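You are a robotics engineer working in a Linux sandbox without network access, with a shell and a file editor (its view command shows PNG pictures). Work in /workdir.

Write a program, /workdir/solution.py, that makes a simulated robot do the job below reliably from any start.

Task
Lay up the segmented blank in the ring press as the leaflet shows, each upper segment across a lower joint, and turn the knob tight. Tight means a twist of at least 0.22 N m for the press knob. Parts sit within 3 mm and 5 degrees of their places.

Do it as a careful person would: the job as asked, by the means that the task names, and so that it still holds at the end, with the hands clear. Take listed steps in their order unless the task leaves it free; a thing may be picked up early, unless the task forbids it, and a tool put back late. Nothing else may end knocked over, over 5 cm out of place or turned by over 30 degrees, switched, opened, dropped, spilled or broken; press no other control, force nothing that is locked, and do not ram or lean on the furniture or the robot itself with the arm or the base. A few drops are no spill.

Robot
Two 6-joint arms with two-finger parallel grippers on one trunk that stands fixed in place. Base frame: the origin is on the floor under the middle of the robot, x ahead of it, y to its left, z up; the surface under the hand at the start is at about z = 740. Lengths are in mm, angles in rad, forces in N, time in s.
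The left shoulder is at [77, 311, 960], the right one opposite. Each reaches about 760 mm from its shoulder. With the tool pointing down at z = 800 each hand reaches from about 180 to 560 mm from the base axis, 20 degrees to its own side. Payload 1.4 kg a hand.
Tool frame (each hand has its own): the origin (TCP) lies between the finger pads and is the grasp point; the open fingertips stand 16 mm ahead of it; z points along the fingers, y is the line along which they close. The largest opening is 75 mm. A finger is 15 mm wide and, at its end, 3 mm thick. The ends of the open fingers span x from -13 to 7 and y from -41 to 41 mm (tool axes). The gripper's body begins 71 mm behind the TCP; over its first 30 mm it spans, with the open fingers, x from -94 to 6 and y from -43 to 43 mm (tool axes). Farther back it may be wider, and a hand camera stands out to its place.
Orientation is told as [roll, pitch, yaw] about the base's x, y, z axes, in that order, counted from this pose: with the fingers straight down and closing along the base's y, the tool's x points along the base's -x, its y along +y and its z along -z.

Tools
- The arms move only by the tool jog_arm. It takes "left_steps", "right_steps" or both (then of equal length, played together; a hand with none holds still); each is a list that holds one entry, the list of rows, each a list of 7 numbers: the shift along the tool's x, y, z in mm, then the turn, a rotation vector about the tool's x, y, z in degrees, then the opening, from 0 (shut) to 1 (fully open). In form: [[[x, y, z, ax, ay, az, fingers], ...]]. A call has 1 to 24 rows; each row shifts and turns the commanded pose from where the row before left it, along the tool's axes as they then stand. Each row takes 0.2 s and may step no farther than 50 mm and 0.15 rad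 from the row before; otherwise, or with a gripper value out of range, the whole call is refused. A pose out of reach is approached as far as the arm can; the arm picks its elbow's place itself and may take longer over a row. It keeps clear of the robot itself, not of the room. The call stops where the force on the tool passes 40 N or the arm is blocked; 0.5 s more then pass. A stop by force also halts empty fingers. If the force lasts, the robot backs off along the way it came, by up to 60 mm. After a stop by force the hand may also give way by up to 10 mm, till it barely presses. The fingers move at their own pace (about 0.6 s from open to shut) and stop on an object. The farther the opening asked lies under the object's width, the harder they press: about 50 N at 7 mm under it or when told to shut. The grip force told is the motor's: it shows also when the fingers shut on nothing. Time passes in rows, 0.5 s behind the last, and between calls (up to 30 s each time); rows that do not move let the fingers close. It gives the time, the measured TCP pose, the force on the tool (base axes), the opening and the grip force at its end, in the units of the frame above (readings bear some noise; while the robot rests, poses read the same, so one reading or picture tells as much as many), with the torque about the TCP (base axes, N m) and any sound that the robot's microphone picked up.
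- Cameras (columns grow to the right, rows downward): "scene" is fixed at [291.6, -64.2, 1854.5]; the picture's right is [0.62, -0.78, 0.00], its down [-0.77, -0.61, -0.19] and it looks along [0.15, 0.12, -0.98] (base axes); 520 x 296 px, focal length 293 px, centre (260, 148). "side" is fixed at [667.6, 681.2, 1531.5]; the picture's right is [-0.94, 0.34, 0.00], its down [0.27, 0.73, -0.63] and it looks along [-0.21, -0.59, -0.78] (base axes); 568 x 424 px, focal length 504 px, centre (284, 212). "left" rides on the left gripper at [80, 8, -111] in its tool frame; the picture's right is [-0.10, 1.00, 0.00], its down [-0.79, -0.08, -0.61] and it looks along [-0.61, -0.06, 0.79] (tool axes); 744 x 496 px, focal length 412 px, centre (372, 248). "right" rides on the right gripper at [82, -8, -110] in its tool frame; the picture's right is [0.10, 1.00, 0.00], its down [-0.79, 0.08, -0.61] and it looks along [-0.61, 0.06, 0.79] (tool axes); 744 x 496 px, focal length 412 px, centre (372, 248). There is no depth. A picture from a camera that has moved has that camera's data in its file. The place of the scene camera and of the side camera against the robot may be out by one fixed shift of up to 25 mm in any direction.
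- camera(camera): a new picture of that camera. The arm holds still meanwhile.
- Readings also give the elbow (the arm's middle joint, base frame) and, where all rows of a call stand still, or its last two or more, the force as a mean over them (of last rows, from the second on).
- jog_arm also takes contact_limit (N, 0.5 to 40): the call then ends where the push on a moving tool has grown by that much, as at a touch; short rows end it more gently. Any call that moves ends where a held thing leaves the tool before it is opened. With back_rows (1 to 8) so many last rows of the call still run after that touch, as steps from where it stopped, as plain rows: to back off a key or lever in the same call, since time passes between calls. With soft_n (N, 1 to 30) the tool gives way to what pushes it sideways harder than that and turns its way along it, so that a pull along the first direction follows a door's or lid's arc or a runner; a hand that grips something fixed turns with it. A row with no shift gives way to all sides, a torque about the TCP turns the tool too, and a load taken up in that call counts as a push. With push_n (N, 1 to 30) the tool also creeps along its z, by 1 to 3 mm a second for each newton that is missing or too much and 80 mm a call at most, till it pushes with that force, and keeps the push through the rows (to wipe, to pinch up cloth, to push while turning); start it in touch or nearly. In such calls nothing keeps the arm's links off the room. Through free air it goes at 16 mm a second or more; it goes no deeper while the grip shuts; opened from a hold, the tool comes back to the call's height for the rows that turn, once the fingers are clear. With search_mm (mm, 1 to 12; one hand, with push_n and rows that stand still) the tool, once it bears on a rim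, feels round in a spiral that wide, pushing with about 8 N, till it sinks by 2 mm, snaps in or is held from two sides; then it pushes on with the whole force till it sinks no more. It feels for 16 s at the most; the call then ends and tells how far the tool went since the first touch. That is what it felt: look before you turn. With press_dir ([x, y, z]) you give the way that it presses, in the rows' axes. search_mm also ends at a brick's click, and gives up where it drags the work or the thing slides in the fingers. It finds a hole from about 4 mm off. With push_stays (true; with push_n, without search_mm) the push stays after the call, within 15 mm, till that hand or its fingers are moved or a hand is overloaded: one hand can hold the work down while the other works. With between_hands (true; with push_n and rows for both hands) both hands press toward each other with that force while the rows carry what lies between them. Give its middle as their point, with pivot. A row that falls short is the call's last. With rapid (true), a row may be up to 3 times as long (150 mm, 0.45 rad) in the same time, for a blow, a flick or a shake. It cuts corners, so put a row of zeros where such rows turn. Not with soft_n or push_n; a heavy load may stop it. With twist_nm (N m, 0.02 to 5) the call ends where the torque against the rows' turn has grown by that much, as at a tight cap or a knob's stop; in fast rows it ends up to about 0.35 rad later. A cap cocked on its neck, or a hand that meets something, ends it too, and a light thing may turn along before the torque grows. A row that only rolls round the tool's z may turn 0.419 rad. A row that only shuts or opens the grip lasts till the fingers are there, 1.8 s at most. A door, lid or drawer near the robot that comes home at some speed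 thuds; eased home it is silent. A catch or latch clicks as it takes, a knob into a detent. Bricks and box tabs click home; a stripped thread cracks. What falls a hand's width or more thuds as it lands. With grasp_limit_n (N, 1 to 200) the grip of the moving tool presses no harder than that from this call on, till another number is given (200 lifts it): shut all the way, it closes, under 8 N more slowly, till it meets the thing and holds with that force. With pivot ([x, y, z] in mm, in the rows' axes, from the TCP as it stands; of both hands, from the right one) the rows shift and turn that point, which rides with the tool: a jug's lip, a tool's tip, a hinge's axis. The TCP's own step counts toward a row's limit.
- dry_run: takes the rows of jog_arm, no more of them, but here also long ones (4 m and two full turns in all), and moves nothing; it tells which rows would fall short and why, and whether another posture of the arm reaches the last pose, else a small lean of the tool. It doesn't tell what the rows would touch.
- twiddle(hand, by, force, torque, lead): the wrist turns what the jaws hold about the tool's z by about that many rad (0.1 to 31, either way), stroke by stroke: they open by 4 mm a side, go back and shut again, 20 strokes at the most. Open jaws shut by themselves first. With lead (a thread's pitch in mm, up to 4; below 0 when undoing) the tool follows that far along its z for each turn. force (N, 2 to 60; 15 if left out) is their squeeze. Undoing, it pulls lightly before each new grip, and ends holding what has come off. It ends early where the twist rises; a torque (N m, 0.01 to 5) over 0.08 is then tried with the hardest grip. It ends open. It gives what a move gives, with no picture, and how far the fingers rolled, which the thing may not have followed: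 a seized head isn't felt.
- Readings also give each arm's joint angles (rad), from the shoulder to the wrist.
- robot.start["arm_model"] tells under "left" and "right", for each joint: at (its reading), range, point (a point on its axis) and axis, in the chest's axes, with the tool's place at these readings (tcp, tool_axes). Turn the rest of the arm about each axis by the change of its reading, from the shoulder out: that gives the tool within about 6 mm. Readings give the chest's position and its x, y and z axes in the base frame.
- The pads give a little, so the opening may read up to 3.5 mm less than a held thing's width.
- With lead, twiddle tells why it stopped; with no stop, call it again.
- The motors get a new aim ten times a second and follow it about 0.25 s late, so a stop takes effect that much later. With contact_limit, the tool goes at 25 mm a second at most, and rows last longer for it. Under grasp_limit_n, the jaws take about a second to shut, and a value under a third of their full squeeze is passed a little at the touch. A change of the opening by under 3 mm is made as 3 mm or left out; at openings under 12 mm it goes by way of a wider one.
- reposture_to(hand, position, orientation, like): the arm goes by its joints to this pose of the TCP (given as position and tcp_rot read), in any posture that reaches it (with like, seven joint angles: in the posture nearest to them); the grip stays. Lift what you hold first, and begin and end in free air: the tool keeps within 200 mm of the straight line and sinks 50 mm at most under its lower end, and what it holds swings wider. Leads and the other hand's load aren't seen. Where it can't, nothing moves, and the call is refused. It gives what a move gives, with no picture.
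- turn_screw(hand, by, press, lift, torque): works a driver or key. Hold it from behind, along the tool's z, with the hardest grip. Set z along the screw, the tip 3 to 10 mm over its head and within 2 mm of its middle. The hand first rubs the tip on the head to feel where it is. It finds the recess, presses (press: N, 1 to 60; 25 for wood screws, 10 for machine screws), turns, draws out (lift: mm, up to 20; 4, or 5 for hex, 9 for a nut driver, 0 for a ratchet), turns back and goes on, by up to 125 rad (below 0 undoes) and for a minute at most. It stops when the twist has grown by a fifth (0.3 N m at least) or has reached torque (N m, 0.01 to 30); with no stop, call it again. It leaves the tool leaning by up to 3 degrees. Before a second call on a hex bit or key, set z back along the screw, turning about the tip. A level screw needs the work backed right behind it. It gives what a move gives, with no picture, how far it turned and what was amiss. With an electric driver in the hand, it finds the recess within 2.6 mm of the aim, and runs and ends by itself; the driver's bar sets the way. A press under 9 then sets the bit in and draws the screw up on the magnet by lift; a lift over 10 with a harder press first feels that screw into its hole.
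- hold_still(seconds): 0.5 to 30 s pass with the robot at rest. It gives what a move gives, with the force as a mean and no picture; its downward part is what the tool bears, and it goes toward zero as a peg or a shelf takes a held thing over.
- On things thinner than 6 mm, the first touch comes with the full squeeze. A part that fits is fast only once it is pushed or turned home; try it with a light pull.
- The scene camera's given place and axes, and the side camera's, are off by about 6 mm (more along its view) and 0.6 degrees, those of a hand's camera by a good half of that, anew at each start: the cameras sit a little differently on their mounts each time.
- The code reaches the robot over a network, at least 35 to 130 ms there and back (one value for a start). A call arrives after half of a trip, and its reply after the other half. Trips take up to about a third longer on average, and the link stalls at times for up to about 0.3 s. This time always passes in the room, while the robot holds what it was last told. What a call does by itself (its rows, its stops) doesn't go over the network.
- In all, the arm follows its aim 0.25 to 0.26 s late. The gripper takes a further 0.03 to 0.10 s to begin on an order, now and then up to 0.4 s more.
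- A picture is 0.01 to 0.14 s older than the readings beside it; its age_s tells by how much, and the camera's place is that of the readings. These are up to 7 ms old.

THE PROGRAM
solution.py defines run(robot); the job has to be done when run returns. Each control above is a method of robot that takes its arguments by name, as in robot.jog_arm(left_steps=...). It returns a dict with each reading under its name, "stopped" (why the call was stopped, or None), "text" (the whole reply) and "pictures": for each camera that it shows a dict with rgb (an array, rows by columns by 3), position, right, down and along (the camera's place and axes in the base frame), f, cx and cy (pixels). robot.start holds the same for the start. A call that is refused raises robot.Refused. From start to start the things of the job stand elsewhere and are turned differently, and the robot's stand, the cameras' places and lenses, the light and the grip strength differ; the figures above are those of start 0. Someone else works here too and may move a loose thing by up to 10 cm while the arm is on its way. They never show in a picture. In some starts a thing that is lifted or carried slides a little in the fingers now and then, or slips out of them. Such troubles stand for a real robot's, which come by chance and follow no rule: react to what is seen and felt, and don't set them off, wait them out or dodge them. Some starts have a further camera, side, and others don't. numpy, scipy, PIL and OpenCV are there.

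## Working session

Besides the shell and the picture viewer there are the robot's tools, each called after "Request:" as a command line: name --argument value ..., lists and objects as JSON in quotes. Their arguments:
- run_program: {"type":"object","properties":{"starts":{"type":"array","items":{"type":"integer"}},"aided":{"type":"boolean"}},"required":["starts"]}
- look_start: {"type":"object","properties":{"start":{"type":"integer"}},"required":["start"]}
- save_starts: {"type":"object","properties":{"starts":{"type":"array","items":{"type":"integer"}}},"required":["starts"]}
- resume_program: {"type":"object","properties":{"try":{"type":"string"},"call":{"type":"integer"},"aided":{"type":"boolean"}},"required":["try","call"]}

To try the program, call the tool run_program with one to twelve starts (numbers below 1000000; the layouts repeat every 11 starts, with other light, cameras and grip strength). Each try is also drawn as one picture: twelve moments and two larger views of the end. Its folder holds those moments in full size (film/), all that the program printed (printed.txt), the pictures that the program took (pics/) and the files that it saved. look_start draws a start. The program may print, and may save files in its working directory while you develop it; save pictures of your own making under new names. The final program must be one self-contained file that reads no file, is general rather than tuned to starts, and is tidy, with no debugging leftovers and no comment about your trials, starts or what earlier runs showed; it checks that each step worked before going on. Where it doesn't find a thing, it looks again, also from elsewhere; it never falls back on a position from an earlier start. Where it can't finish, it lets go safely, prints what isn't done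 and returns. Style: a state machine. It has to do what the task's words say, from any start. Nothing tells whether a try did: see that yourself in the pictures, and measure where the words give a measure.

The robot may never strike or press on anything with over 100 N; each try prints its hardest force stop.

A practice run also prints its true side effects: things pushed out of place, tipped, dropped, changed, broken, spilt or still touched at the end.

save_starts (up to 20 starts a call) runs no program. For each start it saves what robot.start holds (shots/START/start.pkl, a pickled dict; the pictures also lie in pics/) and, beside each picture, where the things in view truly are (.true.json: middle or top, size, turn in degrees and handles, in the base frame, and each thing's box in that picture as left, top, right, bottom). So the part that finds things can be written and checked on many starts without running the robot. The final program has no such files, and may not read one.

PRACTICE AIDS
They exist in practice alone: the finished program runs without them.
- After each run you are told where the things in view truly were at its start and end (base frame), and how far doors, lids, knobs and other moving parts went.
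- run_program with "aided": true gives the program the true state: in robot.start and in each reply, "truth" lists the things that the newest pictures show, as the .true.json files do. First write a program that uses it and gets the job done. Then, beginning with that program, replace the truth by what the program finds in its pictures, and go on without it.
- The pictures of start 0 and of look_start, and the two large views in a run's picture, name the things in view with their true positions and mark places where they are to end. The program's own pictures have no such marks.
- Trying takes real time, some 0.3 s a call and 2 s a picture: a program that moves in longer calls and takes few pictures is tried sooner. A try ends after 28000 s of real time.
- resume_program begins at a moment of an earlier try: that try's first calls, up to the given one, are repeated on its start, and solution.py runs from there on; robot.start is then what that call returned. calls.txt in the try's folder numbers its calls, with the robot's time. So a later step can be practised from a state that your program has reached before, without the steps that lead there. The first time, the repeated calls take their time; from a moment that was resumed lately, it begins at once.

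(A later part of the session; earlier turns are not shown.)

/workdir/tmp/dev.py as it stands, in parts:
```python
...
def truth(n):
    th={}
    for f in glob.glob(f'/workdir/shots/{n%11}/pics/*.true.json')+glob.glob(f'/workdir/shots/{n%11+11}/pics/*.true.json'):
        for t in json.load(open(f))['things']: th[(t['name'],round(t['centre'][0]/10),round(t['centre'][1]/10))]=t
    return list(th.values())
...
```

```bash
cd /workdir && cat src/arm.py src/colour.py src/scene.py
```

```text
# --------------------------------------------------------------------------- arms

class Trouble(Exception):
    """A step did not go as planned; the job looks again and goes on."""


def camera_pose(picture):
    R = np.c_[picture["right"], picture["down"], picture["along"]]
    return pose(rot(rotvec(R)), picture["position"])


class Arm:
    """One arm with its hand. Poses are true ones: the readings plus the calibrated joint offsets."""
    MOUNTS = {"left": ((-28.45, -31.38, 91.77), (80.5, 7.9, -110.2)),
              "right": ((-30.59, -27.73, 81.12), (80.5, -7.9, -110.2))}
    OPEN = 75.0
    # Per joint: the lead that overcomes friction in a steady move, and the threshold, gain
    # and scatter of its answer to a pulse of one row.
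    LEAD = np.array([0.33, 1.35, 0.8, 0.7, 0.55, 0.55]) * DEG
    THRESHOLD = np.array([[0.85, 2.5, 1.3, 1.3, 0.9, 0.85], [0.85, 2.1, 1.2, 0.9, 0.9, 0.85]]) * DEG
    GAIN = np.array([0.4, 0.65, 0.7, 0.42, 0.3, 0.37])
    SCATTER = np.array([0.08, 0.22, 0.16, 0.08, 0.06, 0.06]) * DEG
    SUBSETS = np.array(list(itertools.product((0.0, 1.0), repeat=6)))[1:]

    def __init__(self, robot, name):
        self.robot, self.name = robot, name
        self.side = 1 if name == "left" else -1
        self.kin = Kinematics(self.side)
        turn, place = self.MOUNTS[name]
        self.nominal_mount = self.mount = pose(rot(np.array(turn) * DEG), place)
        self.offsets = np.zeros(6)
        self.held = None
        self.lead = np.array([self.LEAD, self.LEAD])
        self.threshold = self.THRESHOLD.copy()
        self.read(robot.start)
        self.command, self.opening = self.reading, self.OPEN
        self.told_mount = inv(self.reading) @ camera_pose(robot.start["pictures"][name])

    @property
    def q(self):
        return self.joints + self.offsets

    @property
    def T(self):
        return self.kin.forward(self.q)

    def read(self, reply):
        roll, pitch, yaw = reply[self.name + "_tcp_rot"]
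        R = about(2, yaw) @ about(1, pitch) @ about(0, roll) @ TOOL_DOWN
        self.width = reply[self.name + "_grip_width"]
        self.moment = np.array(reply[self.name + "_moment"])
        self.locate(pose(R, reply[self.name + "_position"]), self.kin.from_reading(reply[self.name + "_joint angles"]))

    def locate(self, reading, q):
        """Finds the joints, near q, that go with a reading of the tool's pose."""
        weights = np.repeat([0.03, 3.0], 3)
        A = np.r_[self.kin.jacobian(q) * weights[:, None], np.eye(6)]
        b = np.r_[self.twist(self.kin.forward(q), reading) * weights, np.zeros(6)]
        self.reading, self.joints = reading, q + np.linalg.lstsq(A, b, rcond=None)[0]

    def picture(self):
        picture = self.robot.camera(camera=self.name)["pictures"][self.name]
        self.locate(camera_pose(picture) @ inv(self.told_mount), self.joints)
        return picture

    @staticmethod
    def twist(T, goal):
        return np.r_[goal[:3, 3] - T[:3, 3], rotvec(goal[:3, :3] @ T[:3, :3].T)]

    def play(self, aims, opening=None, **options):
        """Sends the joint aims, one a row, and raises Trouble if the robot stops early."""
        if opening is not None:
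            self.opening = float(np.clip(opening, 0.0, self.OPEN))
        stretch = 3.0 if options.get("rapid") else 1.0
        rows = []
        for goal in self.kin.forward(np.clip(np.array(aims) - self.offsets, self.kin.LOW + 0.02, self.kin.HIGH)):
            whole = difference(self.command, goal)
            parts = int(max(norm(whole[:3]) / 49.0, norm(whole[3:]) / 0.148) / stretch) + 1
            for left in range(parts, 0, -1):
                step = difference(self.command, goal) / left
                rows.append([*step[:3].tolist(), *(step[3:] / DEG).tolist(), self.opening / self.OPEN])
                self.command = nudged(self.command, step)
        for i in range(0, len(rows), 24):
            reply = self.robot.jog_arm(**{self.name + "_steps": [rows[i:i + 24]]}, **options)
            self.read(reply)
            if reply["stopped"]:
                self.regain()
                raise Trouble(f"the {self.name} arm stopped: {reply['stopped']}")

    def regain(self):
        """Makes the present pose the commanded one."""
        self.command = self.reading
        roll, pitch, yaw = Rotation.from_matrix(self.reading[:3, :3] @ TOOL_DOWN).as_euler("xyz")
        self.read(self.robot.reposture_to(hand=self.name, position=self.reading[:3, 3].tolist(),
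                                          orientation=[roll, pitch, yaw]))

    def grip(self, opening):
        """Sets the fingers to the opening (mm) with the arm at rest."""
        self.play([self.q] * 3, opening)

    def follow(self, waypoints, step=40.0, opening=None):
        """Moves through the joint waypoints, step mm a row at most, leading each joint by its friction."""
        knots = np.array([self.q, *waypoints])
        fine = np.concatenate([np.linspace(a, b, 8, endpoint=False) for a, b in zip(knots, knots[1:])] + [knots[-1:]])
        T = self.kin.forward(fine)
        lengths = np.maximum(norm(np.diff(T[:, :3, 3], axis=0)), 330 * np.abs(np.diff(fine, axis=0)).max(1))
        travelled = np.r_[0, np.cumsum(lengths + 1e-6)]
        n = int(travelled[-1] / step + 2.5)
        pace = np.minimum(np.minimum(np.arange(n) + 1, n - np.arange(n)) * 0.4, 1.0)
        at = np.cumsum(pace) / pace.sum() * travelled[-1]
        path = np.stack([np.interp(at, travelled, column) for column in fine.T], 1)
        moves = np.diff(path, axis=0, prepend=[self.q])
        ways = np.sign(moves) * (np.abs(moves) > 0.03 * DEG) * (np.ptp(fine, axis=0) > 0.2 * DEG)
        aims = path + ways * np.where(ways > 0, self.lead[1], self.lead[0])
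        self.play([*aims, aims[-1], aims[-1], path[-1]], opening)
        for j in np.flatnonzero(np.abs(moves[-3:].sum(0)) * np.abs(ways[-1]) > 1.0 * DEG):
            way = int(ways[-1, j] > 0)
            learnt = self.lead[way, j] + 0.25 * (path[-1, j] - self.q[j]) * ways[-1, j]
            self.lead[way, j] = np.clip(learnt, 0.3 * self.LEAD[j], 1.8 * self.LEAD[j])

    def line(self, goal, step=10.0, opening=None):
        """Moves the tool straight to the pose."""
        start = self.T
        whole = difference(start, goal)
        n = int(norm(whole[:3]) / 15) + 1
        qs = self.kin.inverse(np.array([nudged(start, whole * i / n) for i in range(1, n + 1)]))
        if self.kin.ease(qs).min() < 1.0:
            raise Trouble(f"the {self.name} arm does not reach that far")
        self.follow(qs, step, opening)

    def misses(self, goal, axes, slack):
        """The way left to the goal along and about the axes, in multiples of the slack (mm, degrees)."""
        return self.weights(axes, slack) @ self.twist(self.T, goal)

    @staticmethod
    def weights(axes, slack):
        return np.kron(np.eye(2), axes.T) / (np.array(slack) * np.repeat([1.0, DEG], 3))[:, None]

    def settle(self, goal, axes, slack, tries=3):
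        """Taps the joints towards the goal till the tool is within the slack; tells whether it is."""
        for _ in range(tries):
            miss = self.misses(goal, axes, slack)
            if np.abs(miss).max() < 1.0:
                return True
            self.tap(self.best_steps(miss, self.weights(axes, slack) @ self.kin.jacobian(self.q)))
        return np.abs(self.misses(goal, axes, slack)).max() < 1.0

    def best_steps(self, miss, J):
        """Joint steps that leave the least miss, given that every joint that moves adds scatter."""
        effect = (J * J).sum(0)
        A = J * self.SUBSETS[:, None, :]
        At = np.swapaxes(A, 1, 2)
        steps = np.linalg.solve(At @ A + np.diag(0.02 * effect), (At @ miss)[..., None])[..., 0]
        scatter = self.SUBSETS * self.SCATTER ** 2 + 0.02 * steps ** 2
        left = miss - steps @ J.T
        return steps[(norm(left) ** 2 + scatter @ effect + 10.0 * (np.abs(left).max(1) > 0.8)).argmin()]

    def tap(self, steps):
        """Moves joints by small steps: a pulse for the finest ones, a held lead for the others."""
        before, ways, joints = self.q, np.sign(steps), np.arange(6)
        up = (steps > 0).astype(int)
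        held = np.abs(steps) > 0.8 * DEG
        pulse = ways * (self.threshold[up, joints] + np.abs(steps) / self.GAIN)
        lead = np.where(held, steps + ways * self.lead[up, joints], 0.0)
        aims = [lead] * (3 * held.any()) + [np.where(held, lead, pulse), steps]
        self.play(before + np.array(aims), rapid=True)
        gone = (self.q - before) * ways
        for j in np.flatnonzero((ways != 0) & ~held):
            short = (abs(steps[j]) - gone[j]) / self.GAIN[j]
            learnt = self.threshold[up[j], j] + 0.45 * short
            self.threshold[up[j], j] = np.clip(learnt, 0.4 * self.THRESHOLD[0, j], 1.8 * self.THRESHOLD[0, j])


# --------------------------------------------------------------------------- things from colours

class Colours:
    """Which pixels of a view have the colour of each material."""

    def __init__(self, view, on_mat, on_table):
        logs = np.log(cv2.GaussianBlur(view.smooth, (0, 0), 0.8) + 4)
        tones = np.dstack([logs[..., 0] - logs[..., 1], logs[..., 1] - logs[..., 2], logs[..., 1]])
        grid = np.mgrid[260:720:15, -460:620:15, MAT_Z:MAT_Z + 1].reshape(3, -1).T
        grid = grid[view.sees(grid)]
        samples = view.sample(tones, view.project(grid)) if len(grid) else np.zeros((0, 3))
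        mat, table = samples[on_mat(grid, 15)], samples[~on_mat(grid, -15)]
        mat = mat if len(mat) > 20 else tones[::8, ::8].reshape(-1, 3)
        mat = np.median(mat[mat[:, 2] <= np.percentile(mat[:, 2], 60)], axis=0)
        table = table[(table[:, 2] > mat[2] + 0.35) & (np.abs(table[:, :2] - mat[:2] - (0.1, 0.03)) < 0.06).all(1)]
        table = np.median(table, axis=0) if len(table) > 40 else mat + (0.10, 0.03, 0.7)
        red, yellow = tones[..., 0] - table[0], tones[..., 1] - table[1]
        light = tones[..., 2] - mat[2]
        coarse = np.dstack(np.meshgrid(*(np.arange(1.5, n, 4) for n in view.size)))
        over_mat, over_table = (cv2.resize(m.astype(np.uint8), tuple(view.size.tolist())) > 0 for m in (
            on_mat(view.on_plane(coarse, MAT_Z), 4), on_table(view.on_plane(coarse, MAT_Z + 26))))
        padauk = red - 0.5 * yellow > 0.42
        walnut = (red > 0.15) & (red - 0.8 * yellow > 0.04) & ~padauk
        pale = ((yellow - 0.5 * red > 0.035) & (light > -0.3) & (red > -0.055)) | (over_mat & (light > 0.35))
        black = (light < -0.4) & (red < 0.12) & (red > -0.2)
        self.view, self.free = view, over_table & ~view.mask(view.blockers, 6)
        self.masks = {"walnut": walnut, "padauk": padauk, "pale": pale & ~walnut & ~padauk, "black": black}

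    def patches(self, material, open_pixels, radii):
        """The middles, on the table, of patches of the material whose inner circle has a radius in the range (mm)."""
        mask = cv2.medianBlur((self.masks[material] & open_pixels).astype(np.uint8), 5)
        depth = cv2.distanceTransform(mask, cv2.DIST_L2, 5)
        v, u = np.nonzero((depth > 4) & (depth == cv2.dilate(depth, np.ones((21, 21), np.uint8))))
        spots = []
        for radius, uv in sorted(zip(depth[v, u].tolist(), np.c_[u, v].tolist()), reverse=True):
            spot = self.view.on_plane(uv, MAT_Z + 12)
            radius /= self.view.scale_at(spot)
            if radii[0] < radius < radii[1] and norm(spot - self.view.eye) < 600:
                if all(norm(spot - other) > 2 * radii[0] for other in spots):
                    spots.append(spot)
        return spots

    def shares(self, material, open_pixels, body):
        """How much of the body's picture, and of the fringe around it, has the colour of the material."""
        covered = self.view.mask([body])
        fringe = self.view.mask([body], 9) & ~self.view.mask([body], 3)
        return [(m & open_pixels & self.masks[material]).sum() / ((m & open_pixels).sum() + 10) for m in (covered, fringe)]

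    def matches(self, material, open_pixels, shape, guesses):
        """The guesses, each slid to where its silhouette best covers the material, the best first."""
        view, middle = self.view, apply(guesses[0], shape.middle)
        scale = min(1.0, 22 / (shape.radius * view.scale_at(middle)))
        warp = np.c_[np.eye(2) * scale, 50 - view.project(middle) * scale]
        votes = np.where(open_pixels, np.where(self.masks[material], 1.0, -1.0), -0.2).astype(np.float32)
        votes = cv2.warpAffine(votes, warp, (101, 101), borderValue=-0.2)
        ranked = []
        for T in guesses:
            stamp = view.silhouette(shape.solids, T, (61, 61), view.project(middle) - 30 / scale, scale)
            _, score, _, at = cv2.minMaxLoc(cv2.matchTemplate(votes, stamp.astype(np.float32), cv2.TM_CCORR))
            ranked.append((score, view.slid(shape, T, (np.array(at) - 20) / scale)))
        return [T for _, T in sorted(ranked, key=lambda entry: -entry[0])]


# --------------------------------------------------------------------------- what stands where

class Kind:
    """A sort of thing: its shape, colour and number, the radii of its patch in a picture, and the ways it lies."""

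    def __init__(self, name, shape, material, number, radii, yaws, sides=()):
        self.name, self.shape, self.material, self.number, self.radii = name, shape, material, number, radii
        self.upright = about(2, np.array(yaws) * DEG)
        self.rests = np.concatenate([self.upright] + [about(2, np.array(turns) * DEG) @ R for R, turns in sides])


SEGMENT_SIDES = [(about(0, -90 * DEG), range(0, 180, 15)), (about(0, 90 * DEG), range(0, 180, 15)),
                 (about(1, 90 * DEG) @ about(2, MITRE), range(0, 360, 20))]
WALNUT = Kind("walnut segment", SEGMENT, "walnut", 8, (7.5, 30), range(0, 360, 15), SEGMENT_SIDES)
MAPLE = Kind("maple segment", SEGMENT, "pale", 4, (6.5, 26), range(0, 360, 15), SEGMENT_SIDES)
PADAUK = Kind("padauk segment", SEGMENT, "padauk", 4, (6.5, 30), range(0, 360, 15), SEGMENT_SIDES)
TOP_PLATE = Kind("plate", PLATE, "pale", 1, (18, 75), [0])
STAR_KNOB = Kind("knob", KNOB, "black", 1, (8, 26), range(0, 60, 15))
RING_PRESS = Kind("press", PRESS, "pale", 1, (24, 100), (0, 22))
PARTS = [TOP_PLATE, PADAUK, WALNUT, MAPLE, STAR_KNOB]


class Thing:
    """A thing with its pose, the trust in that pose, and its seat in the press once it is laid."""

    def __init__(self, kind, T, trust=0.0):
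        self.kind, self.shape, self.T, self.trust = kind, kind.shape, T, trust
        self.seat = None

    @property
    def p(self):
        return self.T[:3, 3]

    @property
    def body(self):
        return self.shape.solids, self.T, 0.5


class Scene:
    """The arms, the press with what is laid in it, the loose parts and the furniture around them."""

    def __init__(self, robot):
        self.arms = [Arm(robot, "left"), Arm(robot, "right")]
        self.press, self.things = None, []
        self.home = pose(WORLD, (570, 0, MAT_Z))

    @property
    def loose(self):
        held = [arm.held for arm in self.arms]
        return [t for t in self.things if t.seat is None and t not in held]

    @property
    def laid(self):
        return [t for t in self.things if t.seat is not None]

    def other(self, arm):
        return self.arms[arm is self.arms[0]]

    def on_mat(self, pts, margin=0.0):
        return (np.abs(pts[..., :2] - self.home[:2, 3]) < MAT_HALF - margin).all(-1)

    def ground(self, pts):
        return np.where(self.on_mat(pts), MAT_Z, TABLE_Z)

    def bodies(self, *left_out):
        return [t.body for t in [self.press] + self.things if t is not None and t not in left_out]

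    def view(self, arm, picture):
        hands = [body for a in self.arms for body in hand_bodies(a.T, a.width)]
        return View(picture, arm.T @ arm.mount, hands)

    def look(self, arm):
        return self.view(arm, arm.picture())

    def move_press(self, T):
        for thing in self.laid:
            thing.T = T @ inv(self.press.T) @ thing.T
        self.press.T = T

    def sight_press(self, view):
        """The best fit of the press, sought where it was and at the broad pale patches of the view."""
        others, best = self.bodies(self.press), Fit(self.home)
        for start in self.press_guesses(view):
            middle = start[:3, 3]
            ray, reach = unit(middle - view.eye), int(32 * view.scale_at(middle))
            turns = [rot(ray * roll * DEG) @ about(2, yaw * DEG) for roll in (0, -4, 4) for yaw in (0, -7, 7)]
            guesses = [pose(R @ start[:3, :3], middle + ray * depth) for R in turns for depth in (0, -14, 14)]
            fit = search(view, PRESS, guesses, reach, (30, 30, 20, 4, 4, 8), others, keep=5)
            for _ in range(2):
                if 0.3 < fit.quality < 0.76:
                    guesses = [shift(ray * depth) @ fit.T for depth in (0, -4, 4, -9, 9)]
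                    fit = search(view, PRESS, guesses, reach // 3, (30, 30, 20, 4, 4, 8), others, keep=5)
            best = max(best, fit, key=lambda fit: fit.quality)
            if best.quality > 0.7:
                break
        return best

    def press_guesses(self, view):
        if self.press is not None:
            yield self.press.T
        colours = self.colours(view)
        for spot in colours.patches(RING_PRESS.material, colours.free, RING_PRESS.radii)[:3]:
            yield from pose(RING_PRESS.rests, (*spot[:2], MAT_Z))

    def colours(self, view):
        return Colours(view, self.on_mat, self.on_table)

    def on_table(self, pts):
        return (pts[..., 0] > 150) & (pts[..., 0] < self.home[0, 3] + 192) & (np.abs(pts[..., 1] - self.home[1, 3]) < 600)

    def in_sight(self, view, thing):
        """The share of a thing that the view should show."""
        return view.sees(apply(thing.T, thing.shape.corners), self.bodies(thing)).mean()

    def hover(self, shape, T):
        """How far above the mat or the table a shape is."""
        pts = apply(T, shape.dots)
        return (pts[..., 2] - self.ground(pts)).min(-1)

    def lying(self, kind, spot):
        """The poses in which the kind may lie at the spot, leaning ones too at the mat's edge."""
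        turns, beyond = [kind.rests], np.abs(spot[:2] - self.home[:2, 3]) - MAT_HALF
        if abs(beyond.max()) < kind.shape.radius:
            outward = WORLD[beyond.argmax()] * np.sign(spot - self.home[:3, 3])
            turns += [rot(np.cross(UP, outward) * lean * DEG) @ kind.upright for lean in (12, 23)]
        T = pose(np.concatenate(turns), spot)
        return shift(-self.hover(kind.shape, T)[:, None] * UP) @ T

    def identify(self, colours, open_pixels, kind, spot, others):
        """The best fit of the kind to the patch of colour at the spot."""
        view, shape, best = colours.view, kind.shape, Fit(None)
        for T in colours.matches(kind.material, open_pixels, shape, self.lying(kind, spot))[:8]:
            ray = T[:3, 3] - view.eye
            T = shift(-ray / ray[2] * self.hover(shape, T)) @ T
            fit = refine(view, shape, T, (9, 9, 1.2, 3, 3, 15), others, reaches=(9, 7, 5, 4, 3, 2.2, 1.6, 1.6))
            fit.quality *= min(1.0, fit.seen / 0.65) / (1 + (self.hover(shape, fit.T) / 12) ** 2)
            if fit.quality > best.quality:
                inside, around = colours.shares(kind.material, open_pixels, (shape.solids, fit.T, 0))
                fit.quality *= min(1.0, inside / 0.55) * min(1.0, 1.3 - around)
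                best = max(best, fit, key=lambda fit: fit.quality)
        return best

    def detect(self, colours):
        """The loose things that a view shows."""
        view, found = colours.view, []
        fixed = self.bodies(*self.loose)
        for kind in PARTS:
            bodies = fixed + [thing.body for thing in found]
            open_pixels = colours.free & ~view.mask(bodies, 4)
            for spot in colours.patches(kind.material, open_pixels, kind.radii)[:12]:
                if open_pixels[tuple(np.round(view.project(spot)).astype(int)[::-1])]:
                    fit = self.identify(colours, open_pixels, kind, spot, bodies)
                    if fit.quality > 0.48 and self.on_table(fit.T[:3, 3]):
                        found.append(Thing(kind, fit.T, fit.quality - norm(spot - view.eye) / 2500))
                        bodies = bodies + [found[-1].body]
                        open_pixels = open_pixels & ~view.mask(bodies[-1:], 4)
        return found

    def take_stock(self, view):
        """Brings the loose things up to date with a view: better poses, new things and things that are gone."""
        colours = self.colours(view)
        for thing in self.loose:
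            if norm(thing.p - view.eye) < 500 and self.in_sight(view, thing) > 0.7:
                if colours.shares(thing.kind.material, colours.free, thing.body)[0] < 0.25:
                    self.things.remove(thing)
        for new in self.detect(colours):
            old = [t for t in self.loose if norm(t.p - new.p) < (25 if t.kind is new.kind else 15)]
            if all(t.trust < new.trust for t in old):
                self.things = [t for t in self.things if t not in old] + [new]

    def missing(self):
        return [kind for kind in PARTS if sum(t.kind is kind for t in self.things) < kind.number]


def find_mount(arm, picture):
    """The true place of the hand's camera, from the outline of the open fingers."""
    view = View(picture, arm.nominal_mount)
    guesses = [shift(arm.nominal_mount[:3, 2] * depth) for depth in (-8, -4, 0, 4, 8)]
    fit = search(view, finger_outline(arm.width), guesses, 24, (4, 4, 4, 0.3, 0.3, 0.3))
    return Fit(inv(fit.T) @ arm.nominal_mount, fit.quality)


def squared_up(T):
    """Of the eight poses in which the press looks the same, the one that faces the robot."""
    return T @ pose(about(2, wrap(yaw_of(T), 2 * MITRE) - yaw_of(T)))


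def calibrate(arms, sightings):
    """Sets the joint offsets with which all sightings (arm, joints, press in the camera's frame) agree.

    A press that seems to stand nearly square is taken to do so. Returns the pose of the press and the largest disagreement left (mm).
    """
    def press_at(x):
        return pose(about(2, x[14] * DEG), (x[12], x[13], MAT_Z))

    def residuals(x):
        errors = []
        for arm, joints, seen in sightings:
            offsets = x[:12].reshape(2, 6)[arms.index(arm)] * DEG
            errors.append(difference(press_at(x), arm.kin.forward(joints + offsets) @ arm.mount @ seen))
        errors = np.array(errors) / [1.2, 1.2, 0.8, 0.25 * DEG, 0.25 * DEG, 0.3 * DEG]
        return np.r_[errors.ravel(), x[:12] / 2.0, 4 * math.tanh(x[14] / 2.5)]

    arm, joints, seen = sightings[0]
    first = arm.kin.forward(joints + arm.offsets) @ arm.mount @ seen
    best = least_squares(residuals, np.r_[np.zeros(12), first[:2, 3], yaw_of(first) / DEG], loss="soft_l1", f_scale=2.0)
    for arm, offsets in zip(arms, best.x[:12].reshape(2, 6)):
        arm.offsets = offsets * DEG
    return press_at(best.x), 1.2 * norm(best.fun[:-13].reshape(-1, 6)[:, :3]).max()
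```

```bash
cd /workdir && cat src/plan.py src/skills.py tmp/e8.py tmp/dev.py tmp/mock.py build.sh tmp/b13.py tmp/b8.py tmp/b7.py
```

```text
# --------------------------------------------------------------------------- free room and ways through it

# Furniture: the robot's own bench in the base frame; mat, leaflet stand, boards and cloth around the press's home.
BENCH = box((-150, 190), (-430, 430), (700, 895))
SURROUNDINGS = [box((-MAT_HALF[0], MAT_HALF[0]), (-MAT_HALF[1], MAT_HALF[1]), (-30, 0)),
                Solid([(x, y, z) for y in (-340, 340) for x, z in ((182, -9), (380, 270), (380, -9))]),
                box((-60, 300), (462, 700), (-30, 16)), box((-60, 300), (-700, -462), (-30, 16)),
                box((-290, -60), (-700, -490), (-30, 45))]


def hand_dots(side):
    """Points over the hand with the fingers shut, the room each needs, and the way each moves as they open."""
    parts = [(s, 13.0, 5.0, 0) for s in PALM] + [(s, 13.0, 3.0, 0) for s in CAMERA[side]]
    for way, (tip, root) in FINGERS.items():
        parts += [(tip, 4.5, 0.0, way), (root, 8.0, 1.5, way)]
    dots = [s.surface(spacing) for s, spacing, _, _ in parts]
    room, ways = (np.concatenate([np.full(len(d), part[i]) for d, part in zip(dots, parts)]) for i in (2, 3))
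    return np.concatenate(dots), room, np.outer(ways, (0, 0.5, 0))


HAND_DOTS = {side: hand_dots(side) for side in (1, -1)}
FAR = 25.0


class Room:
    """The obstacles as they stand, for asking how near a hand comes to them."""

    def __init__(self, scene, arm, *left_out):
        self.arm, other = arm, scene.other(arm)
        bodies = scene.bodies(arm.held, *left_out) + [([BENCH], np.eye(4), 0)]
        bodies += [([s], scene.home, 0) for s in SURROUNDINGS]
        bodies += hand_bodies(other.T, other.width) + [(PALM[2:] + CAMERA[other.side], other.T, 0)]
        self.solids = [(s, inv(T)) for solids, T, _ in bodies for s in solids]
        corners = [apply(T, s.corners) for solids, T, _ in bodies for s in solids]
        self.low = np.array([c.min(0) for c in corners]) - FAR
        self.high = np.array([c.max(0) for c in corners]) + FAR

    def gaps(self, pts):
        """The distance of each point from the nearest obstacle, up to FAR."""
        flat = pts.reshape(-1, 3)
        out = np.minimum(flat[:, 2] - TABLE_Z, FAR)
        x, y, z = flat.T.copy()
        for i in np.flatnonzero(((self.low < flat.max(0)) & (self.high > flat.min(0))).all(1)):
            (solid, back), low, high = self.solids[i], self.low[i], self.high[i]
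            near = np.flatnonzero((z < high[2]) & (y > low[1]) & (y < high[1]) & (x > low[0]) & (x < high[0]))
            if len(near):
                out[near] = np.minimum(out[near], solid.distance(apply(back, flat[near])))
        return out.reshape(pts.shape[:-1])

    def clearance(self, T, width, load=None):
        """The room to spare around the hand, and the points it carries, at each pose of a stack."""
        dots, room, ways = HAND_DOTS[self.arm.side]
        dots = dots + ways * width
        if load is not None:
            dots, room = np.r_[dots, load], np.r_[room, np.zeros(len(load))]
        return np.concatenate([(self.gaps(apply(T[i:i + 100], dots)) - room).min(-1) for i in range(0, len(T), 100)])

    def raised(self, q, height):
        """The joints for the same pose higher up, and drawn in where it would be out of reach."""
        kin = self.arm.kin
        inward = -np.array([math.cos(q[0]), math.sin(q[0]), 0.0])
        qs = kin.inverse(shift(height * UP + np.outer(np.arange(0, 90, 6), inward)) @ kin.forward(q))
        fit = kin.ease(qs) > min(kin.ease(q), 6.0) - 1.0
        return qs[fit.argmax()] if fit.any() else q - [0, height / 500, 0, 0, 0, 0]

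    def way(self, goal, width, load=None):
        """Joint waypoints to the goal: the lowest way that keeps well clear of everything."""
        kin, start = self.arm.kin, self.arm.q
        heights = kin.forward(np.array([start, goal]))[:, 2, 3]
        spare = self.clearance(kin.forward(np.array([start, goal])), width, load)
        best = (-math.inf, None)
        for level in (0, *(heights.min() + np.array([15, 30, 50, 75, 105, 140, 190]))):
            lifts = np.maximum(level - heights, 0)
            knots = np.array([start, self.raised(start, lifts[0]), self.raised(goal, lifts[1]), goal])
            n = int(np.abs(knots[2] - knots[1]).max() / (1.5 * DEG)) + 2
            qs = np.concatenate([np.linspace(a, b, k) for a, b, k in zip(knots, knots[1:], (4, n, 4))])
            T = kin.forward(qs)
            away = norm(T[:, None, :3, 3] - T[[0, -1], :3, 3])
            wanted = np.minimum((spare - 1.5 + 0.2 * away).min(1), 13.0)
            slack = (self.clearance(T, width, load) - wanted).min()
            best = max(best, (slack, knots[1:]), key=lambda entry: entry[0])
            if slack >= 0:
                break
        if best[0] < -6:
            raise Trouble(f"no free way for the {self.arm.name} arm")
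        return best[1]

    def viewpoint(self, spot, distance, turn=0.0, steepest=15, spin=0.0):
        """Joints with which the camera looks down on the spot from that far, or None; turn is off the arm's line."""
        arm = self.arm
        heading = math.degrees(math.atan2(*(spot - arm.kin.base)[1::-1])) + turn
        R = np.array([tool_pose((0, 0, 0), heading, slant - 27, spin) for slant in range(steepest, 76, 5)])
        aim = arm.mount[:3, 3] + distance * (arm.mount[:3, :3] @ (0, -0.19, 0.98))
        T = shift(spot) @ R @ shift(-aim)
        qs = arm.kin.inverse(T)
        fit = (arm.kin.ease(qs) > 9) & (self.clearance(T, arm.width) > 14)
        return qs[fit.argmax()] if fit.any() else None


# --------------------------------------------------------------------------- moving and looking

class Worker:
    """What the arms can do in the scene."""

    def __init__(self, robot):
        self.scene = Scene(robot)
        self.arms = self.scene.arms
        self.busy = list(self.arms)

    def travel(self, arm, q, opening=None):
        """Takes the arm to the joints by a free way, the other arm having made room."""
        self.park(self.scene.other(arm))
        self.move(arm, q, opening)

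    def move(self, arm, q, opening=None):
        if arm not in self.busy:
            self.busy.append(arm)
        load = None if arm.held is None else apply(arm.in_hand, arm.held.shape.dots)
        arm.follow(Room(self.scene, arm).way(q, max(arm.width, opening or 0.0), load), opening=opening)

    def park(self, arm):
        if arm in self.busy:
            self.move(arm, arm.kin.inverse(tool_pose((290, 470 * arm.side, 950), 35 * arm.side, 10)))
            self.busy.remove(arm)

    def nearest_arm(self, spot):
        return min(self.arms, key=lambda arm: norm(spot - arm.kin.base))

    def look_at(self, arm, spot, distance, turn=0.0, steepest=15, spin=0.0):
        """A view of the spot, or None if the arm cannot get one."""
        self.park(self.scene.other(arm))
        q = Room(self.scene, arm).viewpoint(spot, distance, turn, steepest, spin)
        if q is None:
            return None
        self.move(arm, q)
        return self.scene.look(arm)
import pickle, time
np.set_printoptions(precision=2, suppress=True, linewidth=200)
def run(robot):
    t0 = time.time(); W = Worker(robot); S = W.scene; log = dict(cal=[], survey=[], taps=[])
    def look(arm):
        p = arm.picture(); W.last = dict(arm=arm.name, pic=p, joints=[a.joints for a in S.arms], w=[a.width for a in S.arms]); return S.view(arm, p)
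    S.look = look
    for a in S.arms: a.mount = find_mount(a, robot.start['pictures'][a.name]).T
    for y in (0, 200, -200):
        spot = np.array([570, y, MAT_Z]); v = W.look_at(W.nearest_arm(spot), spot, 380); f = S.sight_press(v); print('first', round(f.quality, 2))
        if f.quality > .68: break
    S.home = pose(about(2, yaw_of(squared_up(f.T))), (*f.T[:2, 3], MAT_Z)); S.press = Thing(RING_PRESS, S.home)
    sight = []
    for a in S.arms:
        for d, turn, steep, spin in ((330, 0, 15, 0), (300, 35, 35, 20), (240, 0, 60, -30), (300, -35, 35, 30), (360, -15, 45, -35), (250, 15, 45, 0)):
            v = W.look_at(a, S.press.p + 20 * UP, d, turn, steep, spin)
            if v is None: print('no view', a.name, d, turn); continue
            f = S.sight_press(v); print(round(f.quality, 2), end=' ')
            if f.quality > .68: sight.append((a, a.joints, inv(v.T) @ squared_up(f.T))); log['cal'].append((a.name, a.joints, sight[-1][2]))
    P, e = calibrate(S.arms, sight); S.home = P; S.press.T = P
    print('press', P[:3, 3], yaw_of(P) / DEG, e, [a.offsets / DEG for a in S.arms]); log['P'] = P; log['off'] = [a.offsets for a in S.arms]; log['mount'] = [a.mount for a in S.arms]
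    for a in S.arms[::-1]:
        ys = [y for y in P[1, 3] + np.array([-360, -130, 130, 360]) if W.nearest_arm(np.array([500, y, 750])) is a]
        for x, y in [(620, y) for y in ys] + [(350, y) for y in ys[::-1]]:
            v = W.look_at(a, np.array([x, y, MAT_Z]), 340)
            if v is None: print('no view', a.name, x, y); continue
            log['survey'].append(W.last); S.take_stock(v)
    print('missing', [k.name for k in S.missing()], len(S.things), 'real', time.time() - t0)
    rng = np.random.default_rng(1)
    if robot.start['time'] < 1 and abs(P[1, 3]) < 20 or P[1, 3] > 130:
      for a in S.arms:
        v = W.look_at(a, S.press.p + 20 * UP, 230, 0, 50); T = S.sight_press(v).T; q0 = a.q; ways = np.ones(6)
        for k in range(45):
            ways = np.where(rng.random(6) < .18, -ways, ways); ways = np.where((a.q - q0) * ways > 1.5 * DEG, -ways, ways)
            a.tap(ways * rng.uniform(.1, .45, 6) * DEG); v = S.look(a)
            f = search(v, PRESS, [T], 20, (30, 30, 20, 4, 4, 8)); T = f.T
            log['taps'].append((a.name, a.joints, inv(v.T) @ f.T, f.quality))
    pickle.dump(log, open('log.pkl', 'wb'))
import sys,os,pickle,glob,time,json
sys.path.insert(0,'/workdir/tmp')
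from plot import panel,grid
def use(*names):
    g=sys._getframe(1).f_globals
    for n in names: exec(compile(open(f'/workdir/src/{n}.py').read(),f'/workdir/src/{n}.py','exec'),g)
import numpy as np,cv2
np.set_printoptions(precision=2,suppress=True,linewidth=200)
def canvas(pic,sc=1,g=1):
    rgb=pic['rgb'] if isinstance(pic,dict) else pic.smooth
    im=(255*(np.asarray(rgb)[:,:,::-1]/255.)**g).astype(np.uint8)
    return cv2.resize(im,None,fx=sc,fy=sc,interpolation=cv2.INTER_CUBIC)
def dots(im,uv,sc=1,col=(0,255,0),r=1):
    for p in np.reshape(uv,(-1,2)):
        if np.abs(p).max()<5000: cv2.circle(im,tuple(int(round(((x+.5)*sc-.5)*16)) for x in p),int(r*16*.8),col,-1,cv2.LINE_AA,4)
def flip(im): return np.ascontiguousarray(im[::-1,::-1])
class Rob:
    def __init__(s,start): s.start=start
def start(n): return pickle.load(open(f'/workdir/shots/{n}/start.pkl','rb'))
def truth(n):
    th={}
    for f in glob.glob(f'/workdir/shots/{n%11}/pics/*.true.json')+glob.glob(f'/workdir/shots/{n%11+11}/pics/*.true.json'):
        for t in json.load(open(f))['things']: th[(t['name'],round(t['centre'][0]/10),round(t['centre'][1]/10))]=t
    return list(th.values())
def pics(run):
    out=[]
    for f in sorted(glob.glob(f'/workdir/runs/{run}/pics/*.png'),key=lambda f:int(os.path.basename(f).split('_')[0])):
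        b=os.path.basename(f)
        if not b.startswith('000'): out.append((b.split('_')[1][:-4],f))
    return out
def load_pic(f):
    j=json.load(open(f[:-4]+'.json'));j['rgb']=cv2.imread(f)[:,:,::-1].copy();return j
import sys,pickle,runpy,os,numpy as np,math
sys.path.insert(0,'/workdir/src')
from kin import *
class Mock:
    class Refused(Exception): pass
    def __init__(s,n):
        s.start=pickle.load(open(f'/workdir/shots/{n}/start.pkl','rb'));s.t=0;s.calls=0;s.pics=0
        s.K={'left':Kinematics(1),'right':Kinematics(-1)};s.T={};s.w={};s.q={};s.M={}
        for h in s.K:
            e=s.start[h+'_tcp_rot'];s.T[h]=pose(about(2,e[2])@about(1,e[1])@about(0,e[0])@TOOL_DOWN,s.start[h+'_position']);s.w[h]=75
            p=s.start['pictures'][h];s.M[h]=inv(s.T[h])@pose(np.c_[p['right'],p['down'],p['along']],p['position'])
    def reply(s):
        r=dict(stopped=None,text='',time=s.t,pictures={});s.calls+=1
        for h,k in s.K.items():
            q=k.inverse(s.T[h]);e=Rotation.from_matrix(s.T[h][:3,:3]@TOOL_DOWN).as_euler('xyz')
            r.update({h+'_position':list(s.T[h][:3,3]),h+'_tcp_rot':list(e),h+'_wrist_force':[0,0,0],h+'_moment':[0,0,0],h+'_grip_width':s.w[h],h+'_finger_force':0,
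              h+'_joint angles':[-k.side*q[0],q[1],0,q[2],q[3],k.side*q[4]+math.pi/2,-k.side*q[5]]})
        return r
    def jog_arm(s,left_steps=None,right_steps=None,rapid=False,**kw):
        for h,st in (('left',left_steps),('right',right_steps)):
            if st is None: continue
            assert 1<=len(st[0])<=24;n=len(st[0]);f=3 if rapid else 1
            for row in st[0]:
                assert np.linalg.norm(row[:3])<=50*f and np.radians(np.linalg.norm(row[3:6]))<=.15*f and 0<=row[6]<=1,row
                s.T[h]=s.T[h]@pose(rot(np.radians(row[3:6])),row[:3]);s.w[h]=row[6]*75
                q=s.K[h].inverse(s.T[h])
                if s.K[h].ease(q)<0: print('MOCK: out of range',h,s.T[h][:3,3],q)
        s.t+=.2*n+.6
        return s.reply()
    def reposture_to(s,hand,position,orientation,like=None):
        e=orientation;s.T[hand]=pose(about(2,e[2])@about(1,e[1])@about(0,e[0])@TOOL_DOWN,position);return s.reply()
    def hold_still(s,seconds): s.t+=seconds;return s.reply()
    def camera(s,camera):
        s.pics+=1;p=dict(s.start['pictures'][camera])
        if camera in s.M: C=s.T[camera]@s.M[camera];p.update(position=C[:3,3],right=C[:3,0],down=C[:3,1],along=C[:3,2])
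        return dict(stopped=None,text='',pictures={camera:p})
if __name__=='__main__':
    os.makedirs('/tmp/mock',exist_ok=True);os.chdir('/tmp/mock')
    for n in sys.argv[1:]:
        m=Mock(int(n));runpy.run_path('/workdir/solution.py')['run'](m);print('mock',n,'t',m.t,'calls',m.calls,'pics',m.pics)
#!/bin/sh
cd /workdir; cat src/kin.py src/vis.py src/shapes.py src/arm.py src/colour.py src/scene.py src/plan.py src/skills.py "$@" > solution.py
import sys;sys.path.insert(0,'/workdir/tmp')
from dev import *
use('kin','vis','shapes','arm')
D=pickle.load(open('/workdir/tmp/D.pkl','rb'));K={'left':Kinematics(1),'right':Kinematics(-1)}
def load(q):
    a=np.cumsum(q[1:4])-[0,.24,0];s=np.sin(a);R=about(1,a[2])@about(0,-q[4]);h=(R@[0,0,60.]);r3=74*s[2]+h[0]
    t3=1.0*r3+.5*37*s[2];t2=t3+252*s[1]*(1.5+.6);t1=t2+264*s[0]*(2.7+.6)
    return np.array([0,t1,t2,t3,-h[1]*np.cos(a[2]),0])*9.81e-3
for mode in ('off','sag','sag+mount','sag+base'):
    R=[];X=[];Rs=[]
    for n in range(11):
        for h in K:
            d=[x for x in D if x[0]==n and x[1]==h];G=[load(x[2]) for x in d]
            def res(x,raw=False):
                o=[];p=[];s=[]
                for (_,_,j,seen,tr,kind),g in zip(d,G):
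                    q=j+x[:6]*DEG+(x[6:12]*DEG*g if 'sag' in mode else 0);T=K[h].forward(q)@(pose(rot(x[15:18]*DEG),x[12:15]) if 'mount' in mode else np.eye(4))@seen
                    if 'base' in mode: T=shift(x[12:15])@T
                    if kind=='press': e=difference(tr,T);e[3:]/=DEG;o+=list(e/[1,1,.7,.2,.2,.5]);p.append(e)
                    else: e=T[:3,3]-tr;o+=list(e/2.5);s.append(e)
                return (p,s) if raw else np.r_[o,x[:6]/3,x[6:12]/1,x[12:15]/3,x[15:18]/.5]
            r=least_squares(res,np.zeros(18),loss='soft_l1',f_scale=2);p,s=res(r.x,True);R+=p;Rs+=s;X.append(r.x)
    X=np.array(X);print(mode,'press rms',np.sqrt(np.mean(np.square(R),0)),'seg',np.median(np.abs(Rs),0),np.mean(Rs,0),len(Rs));print('  mean',X.mean(0),'\n  sd  ',X.std(0))
import sys;sys.path.insert(0,'/workdir/tmp')
from dev import *
use('kin','vis','shapes','arm','colour','scene','plan')
def survey(n,show=None):
    L=pickle.load(open(f'/workdir/runs/012_start{n}/log.pkl','rb'));off,P=pickle.load(open(f'/workdir/tmp/off{n}.pkl','rb'))
    S=Scene(Rob(start(n)));A={a.name:a for a in S.arms}
    for a,o,m in zip(S.arms,off,L['mount']): a.offsets=o;a.mount=m
    S.press=Thing(RING_PRESS,P);S.home=P if n!=2 else shift((-27,14,0))@P;views=[]
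    for l in L['survey']:
        for a,j,w in zip(S.arms,l['joints'],l['w']): a.joints,a.width=j,w
        v=S.view(A[l['arm']],l['pic']);S.take_stock(v);views.append(v)
    return S,views
if __name__=='__main__':
  for n in map(int,sys.argv[1:]):
    t=time.time();S,views=survey(n);T=truth(n);pr=[x for x in T if 'press' in x['name']][0]
    W=pose(about(2,(pr['yaw']+90)*DEG),(*pr['centre'][:2],749))@inv(S.home);errs=[];tru=[];left=list(S.things);out=[]
    for x in T:
        if x is pr: continue
        c=[th for th in left if th.kind.name==x['name'] and norm(apply(W,th.p)-x['centre'])<25]
        if not c: out.append(('MISSED',x['name'],x['centre']));continue
        th=c[0];left.remove(th);tru.append(th.trust);errs.append(apply(W,th.p)-x['centre']);tl=tilt_of(th.T)/DEG
        if abs(tl-x['tilt'])>6: out.append(('TILT',x['name'],x['centre'],x['tilt'],round(tl)))
    print(n,round(time.time()-t,1),'s err max',np.abs(errs).max(0),'trust',np.sort(tru)[:3],out)
    print('    rest',[(th.kind.name[:5],*(apply(W,th.p)-[0,pr['centre'][1],0]).round().astype(int).tolist(),round(tilt_of(th.T)/DEG),round(float(th.trust),2)) for th in left])
import sys;sys.path.insert(0,'/workdir/tmp')
from dev import *
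use('kin','vis','shapes','arm','colour','scene','plan')
for n in range(11):
    L=pickle.load(open(f'/workdir/runs/012_start{n}/log.pkl','rb'))
    S=Scene(Rob(start(n)));A={a.name:a for a in S.arms};t=time.time()
    for a,m in zip(S.arms,L['mount']): a.mount=m
    sight=[];qs=[]
    for h,f in pics(f'012_start{n}')[:13]:
        a=A[h];p=load_pic(f);a.joints=a.kin.inverse(camera_pose(p)@inv(a.told_mount));o=S.other(a);o.joints=o.kin.inverse(tool_pose((290,470*o.side,950),35*o.side,10))
        v=S.view(a,p);fit=S.sight_press(v);qs.append(round(fit.quality,2))
        if fit.quality>.7:
            if n==2 and len(qs)==3: sight=[]
            sight.append((a,a.joints,inv(v.T)@squared_up(fit.T)));P,e=calibrate(S.arms,sight);S.press=Thing(RING_PRESS,P)
    tr=[x for x in truth(n) if 'press' in x['name']][0]['centre']
    print(n,qs,P[:2,3]-tr[:2],round(yaw_of(P)/DEG,1),round(e,1),round(time.time()-t,1))
    pickle.dump(([a.offsets for a in S.arms],P),open(f'/workdir/tmp/off{n}.pkl','wb'))
```

```bash
cd /workdir && ls start0/pics runs/012_start0 && cat runs/012_start0/printed.txt | head -30 && python -c "
import sys;sys.path.insert(0,'tmp')
from dev import *
for n in range(11):
    T=truth(n);pr=[x for x in T if 'press' in x['name']][0]
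    print(n,'press',pr['centre'],pr['yaw'])
    print('   ',' '.join('%s(%d,%d,%d|%d,t%d)'%(x['name'][:3],*x['centre'],x['yaw'],x['tilt']) for x in sorted(T,key=lambda x:(x['name'],x['centre'][1])) if x is not pr))
"
```

```text
runs/012_start0:
calls.txt
film
film.png
log.pkl
pics
printed.txt
solution.py

start0/pics:
000_left.json
000_left.png
000_right.json
000_right.png
000_scene.json
000_scene.png
000_side.json
000_side.png
first 0.91
0.91 0.9 0.72 0.93 0.9 0.59 0.89 0.9 0.3 0.9 0.9 0.9 press [567.28   6.12 749.  ] 1.225762578731056 3.3211814408468228 [array([ 1.47,  0.71, -0.38,  2.64, -1.17, -1.03]), array([ 1.33,  0.19, -0.21, -0.31, -1.66, -0.42])]
missing [] 21 real 110.09980821609497
0 press [570.0, 0.0, 796.0] -90.0
    map(716,44,760|-98,t0) map(695,149,760|-34,t0) map(631,367,760|140,t0) map(525,395,760|-92,t0) pad(525,-240,760|-90,t0) pad(706,-80,760|172,t0) pad(569,141,760|-138,t0) wal(298,-349,751|155,t0) wal(361,-276,751|-70,t0) wal(525,-155,760|-90,t0) wal(403,-148,756|-67,t19) wal(418,-29,760|-120,t0) wal(384,94,754|68,t90) wal(430,248,760|124,t0) wal(387,320,755|-19,t11)
1 press [570.0, -40.0, 796.0] -89.0
    map(700,68,760|175,t0) map(586,164,760|-131,t0) map(703,237,760|-80,t0) map(541,320,760|79,t0) pad(530,-280,760|-89,t0) pad(574,-185,760|-1,t0) pad(702,-13,760|-71,t0) wal(466,-446,759|-134,t19) wal(441,-307,760|132,t0) wal(363,-195,751|63,t0) wal(346,-60,751|62,t0) wal(427,14,760|-18,t0) wal(455,92,760|-78,t0) wal(345,334,751|164,t0) wal(446,357,760|-75,t0)
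2 press [573.0, 146.0, 796.0] -90.0
    map(703,241,760|140,t0) map(615,291,760|-116,t0) map(533,323,760|82,t0) map(589,551,759|93,t19) pad(528,-94,760|-90,t0) pad(593,-27,760|141,t0) pad(707,53,760|-1,t0) wal(445,-301,751|171,t0) wal(461,-153,760|56,t0) wal(495,20,760|-157,t0) wal(308,68,751|148,t0) wal(439,91,760|-58,t0) wal(366,194,751|132,t0) wal(321,398,751|90,t0) wal(418,531,760|-115,t0)
3 press [570.0, 150.0, 796.0] -90.0
    map(664,275,760|159,t0) map(566,319,760|162,t0) map(614,398,760|-74,t0) map(614,520,760|108,t0) pad(535,-168,760|68,t0) pad(707,50,760|-175,t0) pad(711,153,760|89,t0) wal(444,-257,758|-65,t24) wal(463,-176,760|-80,t0) wal(358,38,751|-94,t0) wal(433,56,760|-41,t0) wal(433,218,760|-33,t0) wal(395,295,755|126,t23) wal(366,379,751|154,t0) wal(307,490,751|171,t0)
4 press [567.0, 110.0, 796.0] -90.0
    map(699,129,760|73,t0) map(579,284,760|-141,t0) map(555,367,760|148,t0) map(565,436,760|124,t0) pad(661,-46,760|-90,t0) pad(532,-31,760|-156,t0) pad(703,-9,760|-91,t0) wal(496,-285,760|-171,t0) wal(487,-138,760|-85,t0) wal(418,30,760|177,t0) wal(289,78,751|56,t0) wal(418,133,760|-96,t0) wal(453,208,760|-90,t0) wal(403,371,756|92,t28) wal(455,474,760|-168,t0)
5 press [570.0, -50.0, 796.0] -90.0
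    map(660,-195,760|-157,t0) map(627,168,760|9,t0) map(536,207,760|-122,t0) map(544,285,760|-151,t0) pad(531,-301,760|21,t0) pad(707,-121,760|-180,t0) pad(693,24,760|-100,t0) wal(445,-434,760|11,t0) wal(302,-426,751|102,t0) wal(284,-115,751|-78,t0) wal(360,-97,751|-65,t0) wal(300,-7,751|5,t0) wal(510,86,760|-76,t0) wal(312,232,751|-9,t0) wal(482,358,758|-122,t23)
6 press [570.0, 50.0, 796.0] -90.0
    map(714,235,760|-118,t0) map(620,257,760|149,t0) map(544,280,760|-27,t0) map(579,347,760|-97,t0) pad(527,-153,760|-101,t0) pad(671,-130,760|88,t0) pad(706,47,760|164,t0) wal(493,-369,755|21,t14) wal(434,-214,760|118,t0) wal(432,-53,760|119,t0) wal(357,35,751|-109,t0) wal(428,130,760|-31,t0) wal(455,205,760|-90,t0) wal(369,340,751|147,t0) wal(403,448,757|128,t14)
7 press [570.0, -50.0, 796.0] -90.0
    map(702,46,760|-49,t0) map(664,148,760|126,t0) map(700,218,760|-174,t0) map(562,356,759|-76,t17) pad(604,-251,760|150,t0) pad(536,-188,760|-72,t0) pad(711,-155,760|-133,t0) wal(405,-446,758|162,t14) wal(360,-296,751|40,t0) wal(480,-198,760|-79,t0) wal(415,-191,760|-146,t0) wal(402,-44,757|29,t13) wal(305,-24,751|-35,t0) wal(325,202,751|-1,t0) wal(480,348,760|-2,t0)
8 press [570.0, -50.0, 796.0] -90.0
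    map(698,91,760|-76,t0) map(578,111,760|39,t0) map(557,204,760|-18,t0) map(621,323,760|140,t0) pad(525,-290,760|-90,t0) pad(689,-217,760|80,t0) pad(740,-106,754|-91,t90) wal(464,-441,760|102,t0) wal(294,-342,751|107,t0) wal(525,-205,760|-90,t0) wal(393,-122,751|110,t0) wal(434,-9,760|-101,t0) wal(339,91,751|126,t0) wal(348,303,751|25,t0) wal(459,374,754|-4,t90)
9 press [570.0, 0.0, 796.0] -90.0
    map(714,70,760|79,t0) map(667,165,760|177,t0) map(530,370,760|-129,t0) map(604,395,760|-32,t0) pad(525,-240,760|-90,t0) pad(693,-179,760|40,t0) pad(608,-126,760|18,t0) wal(437,-253,760|170,t0) wal(298,-251,751|106,t0) wal(500,-140,760|123,t0) wal(358,-58,751|113,t0) wal(424,23,760|30,t0) wal(424,101,760|113,t0) wal(416,270,760|-69,t0) wal(391,375,755|-131,t13)
10 press [570.0, 50.0, 796.0] -90.0
    map(695,89,760|-84,t0) map(532,184,760|7,t0) map(667,222,760|-72,t0) map(609,438,760|95,t0) pad(525,-190,760|-90,t0) pad(595,-105,760|-90,t0) pad(705,14,760|140,t0) wal(460,-388,751|144,t0) wal(307,-265,751|67,t0) wal(446,-56,760|-83,t0) wal(343,-4,751|-26,t0) wal(418,26,760|172,t0) wal(444,99,760|66,t0) wal(437,284,760|37,t0) wal(374,334,751|97,t0)
```

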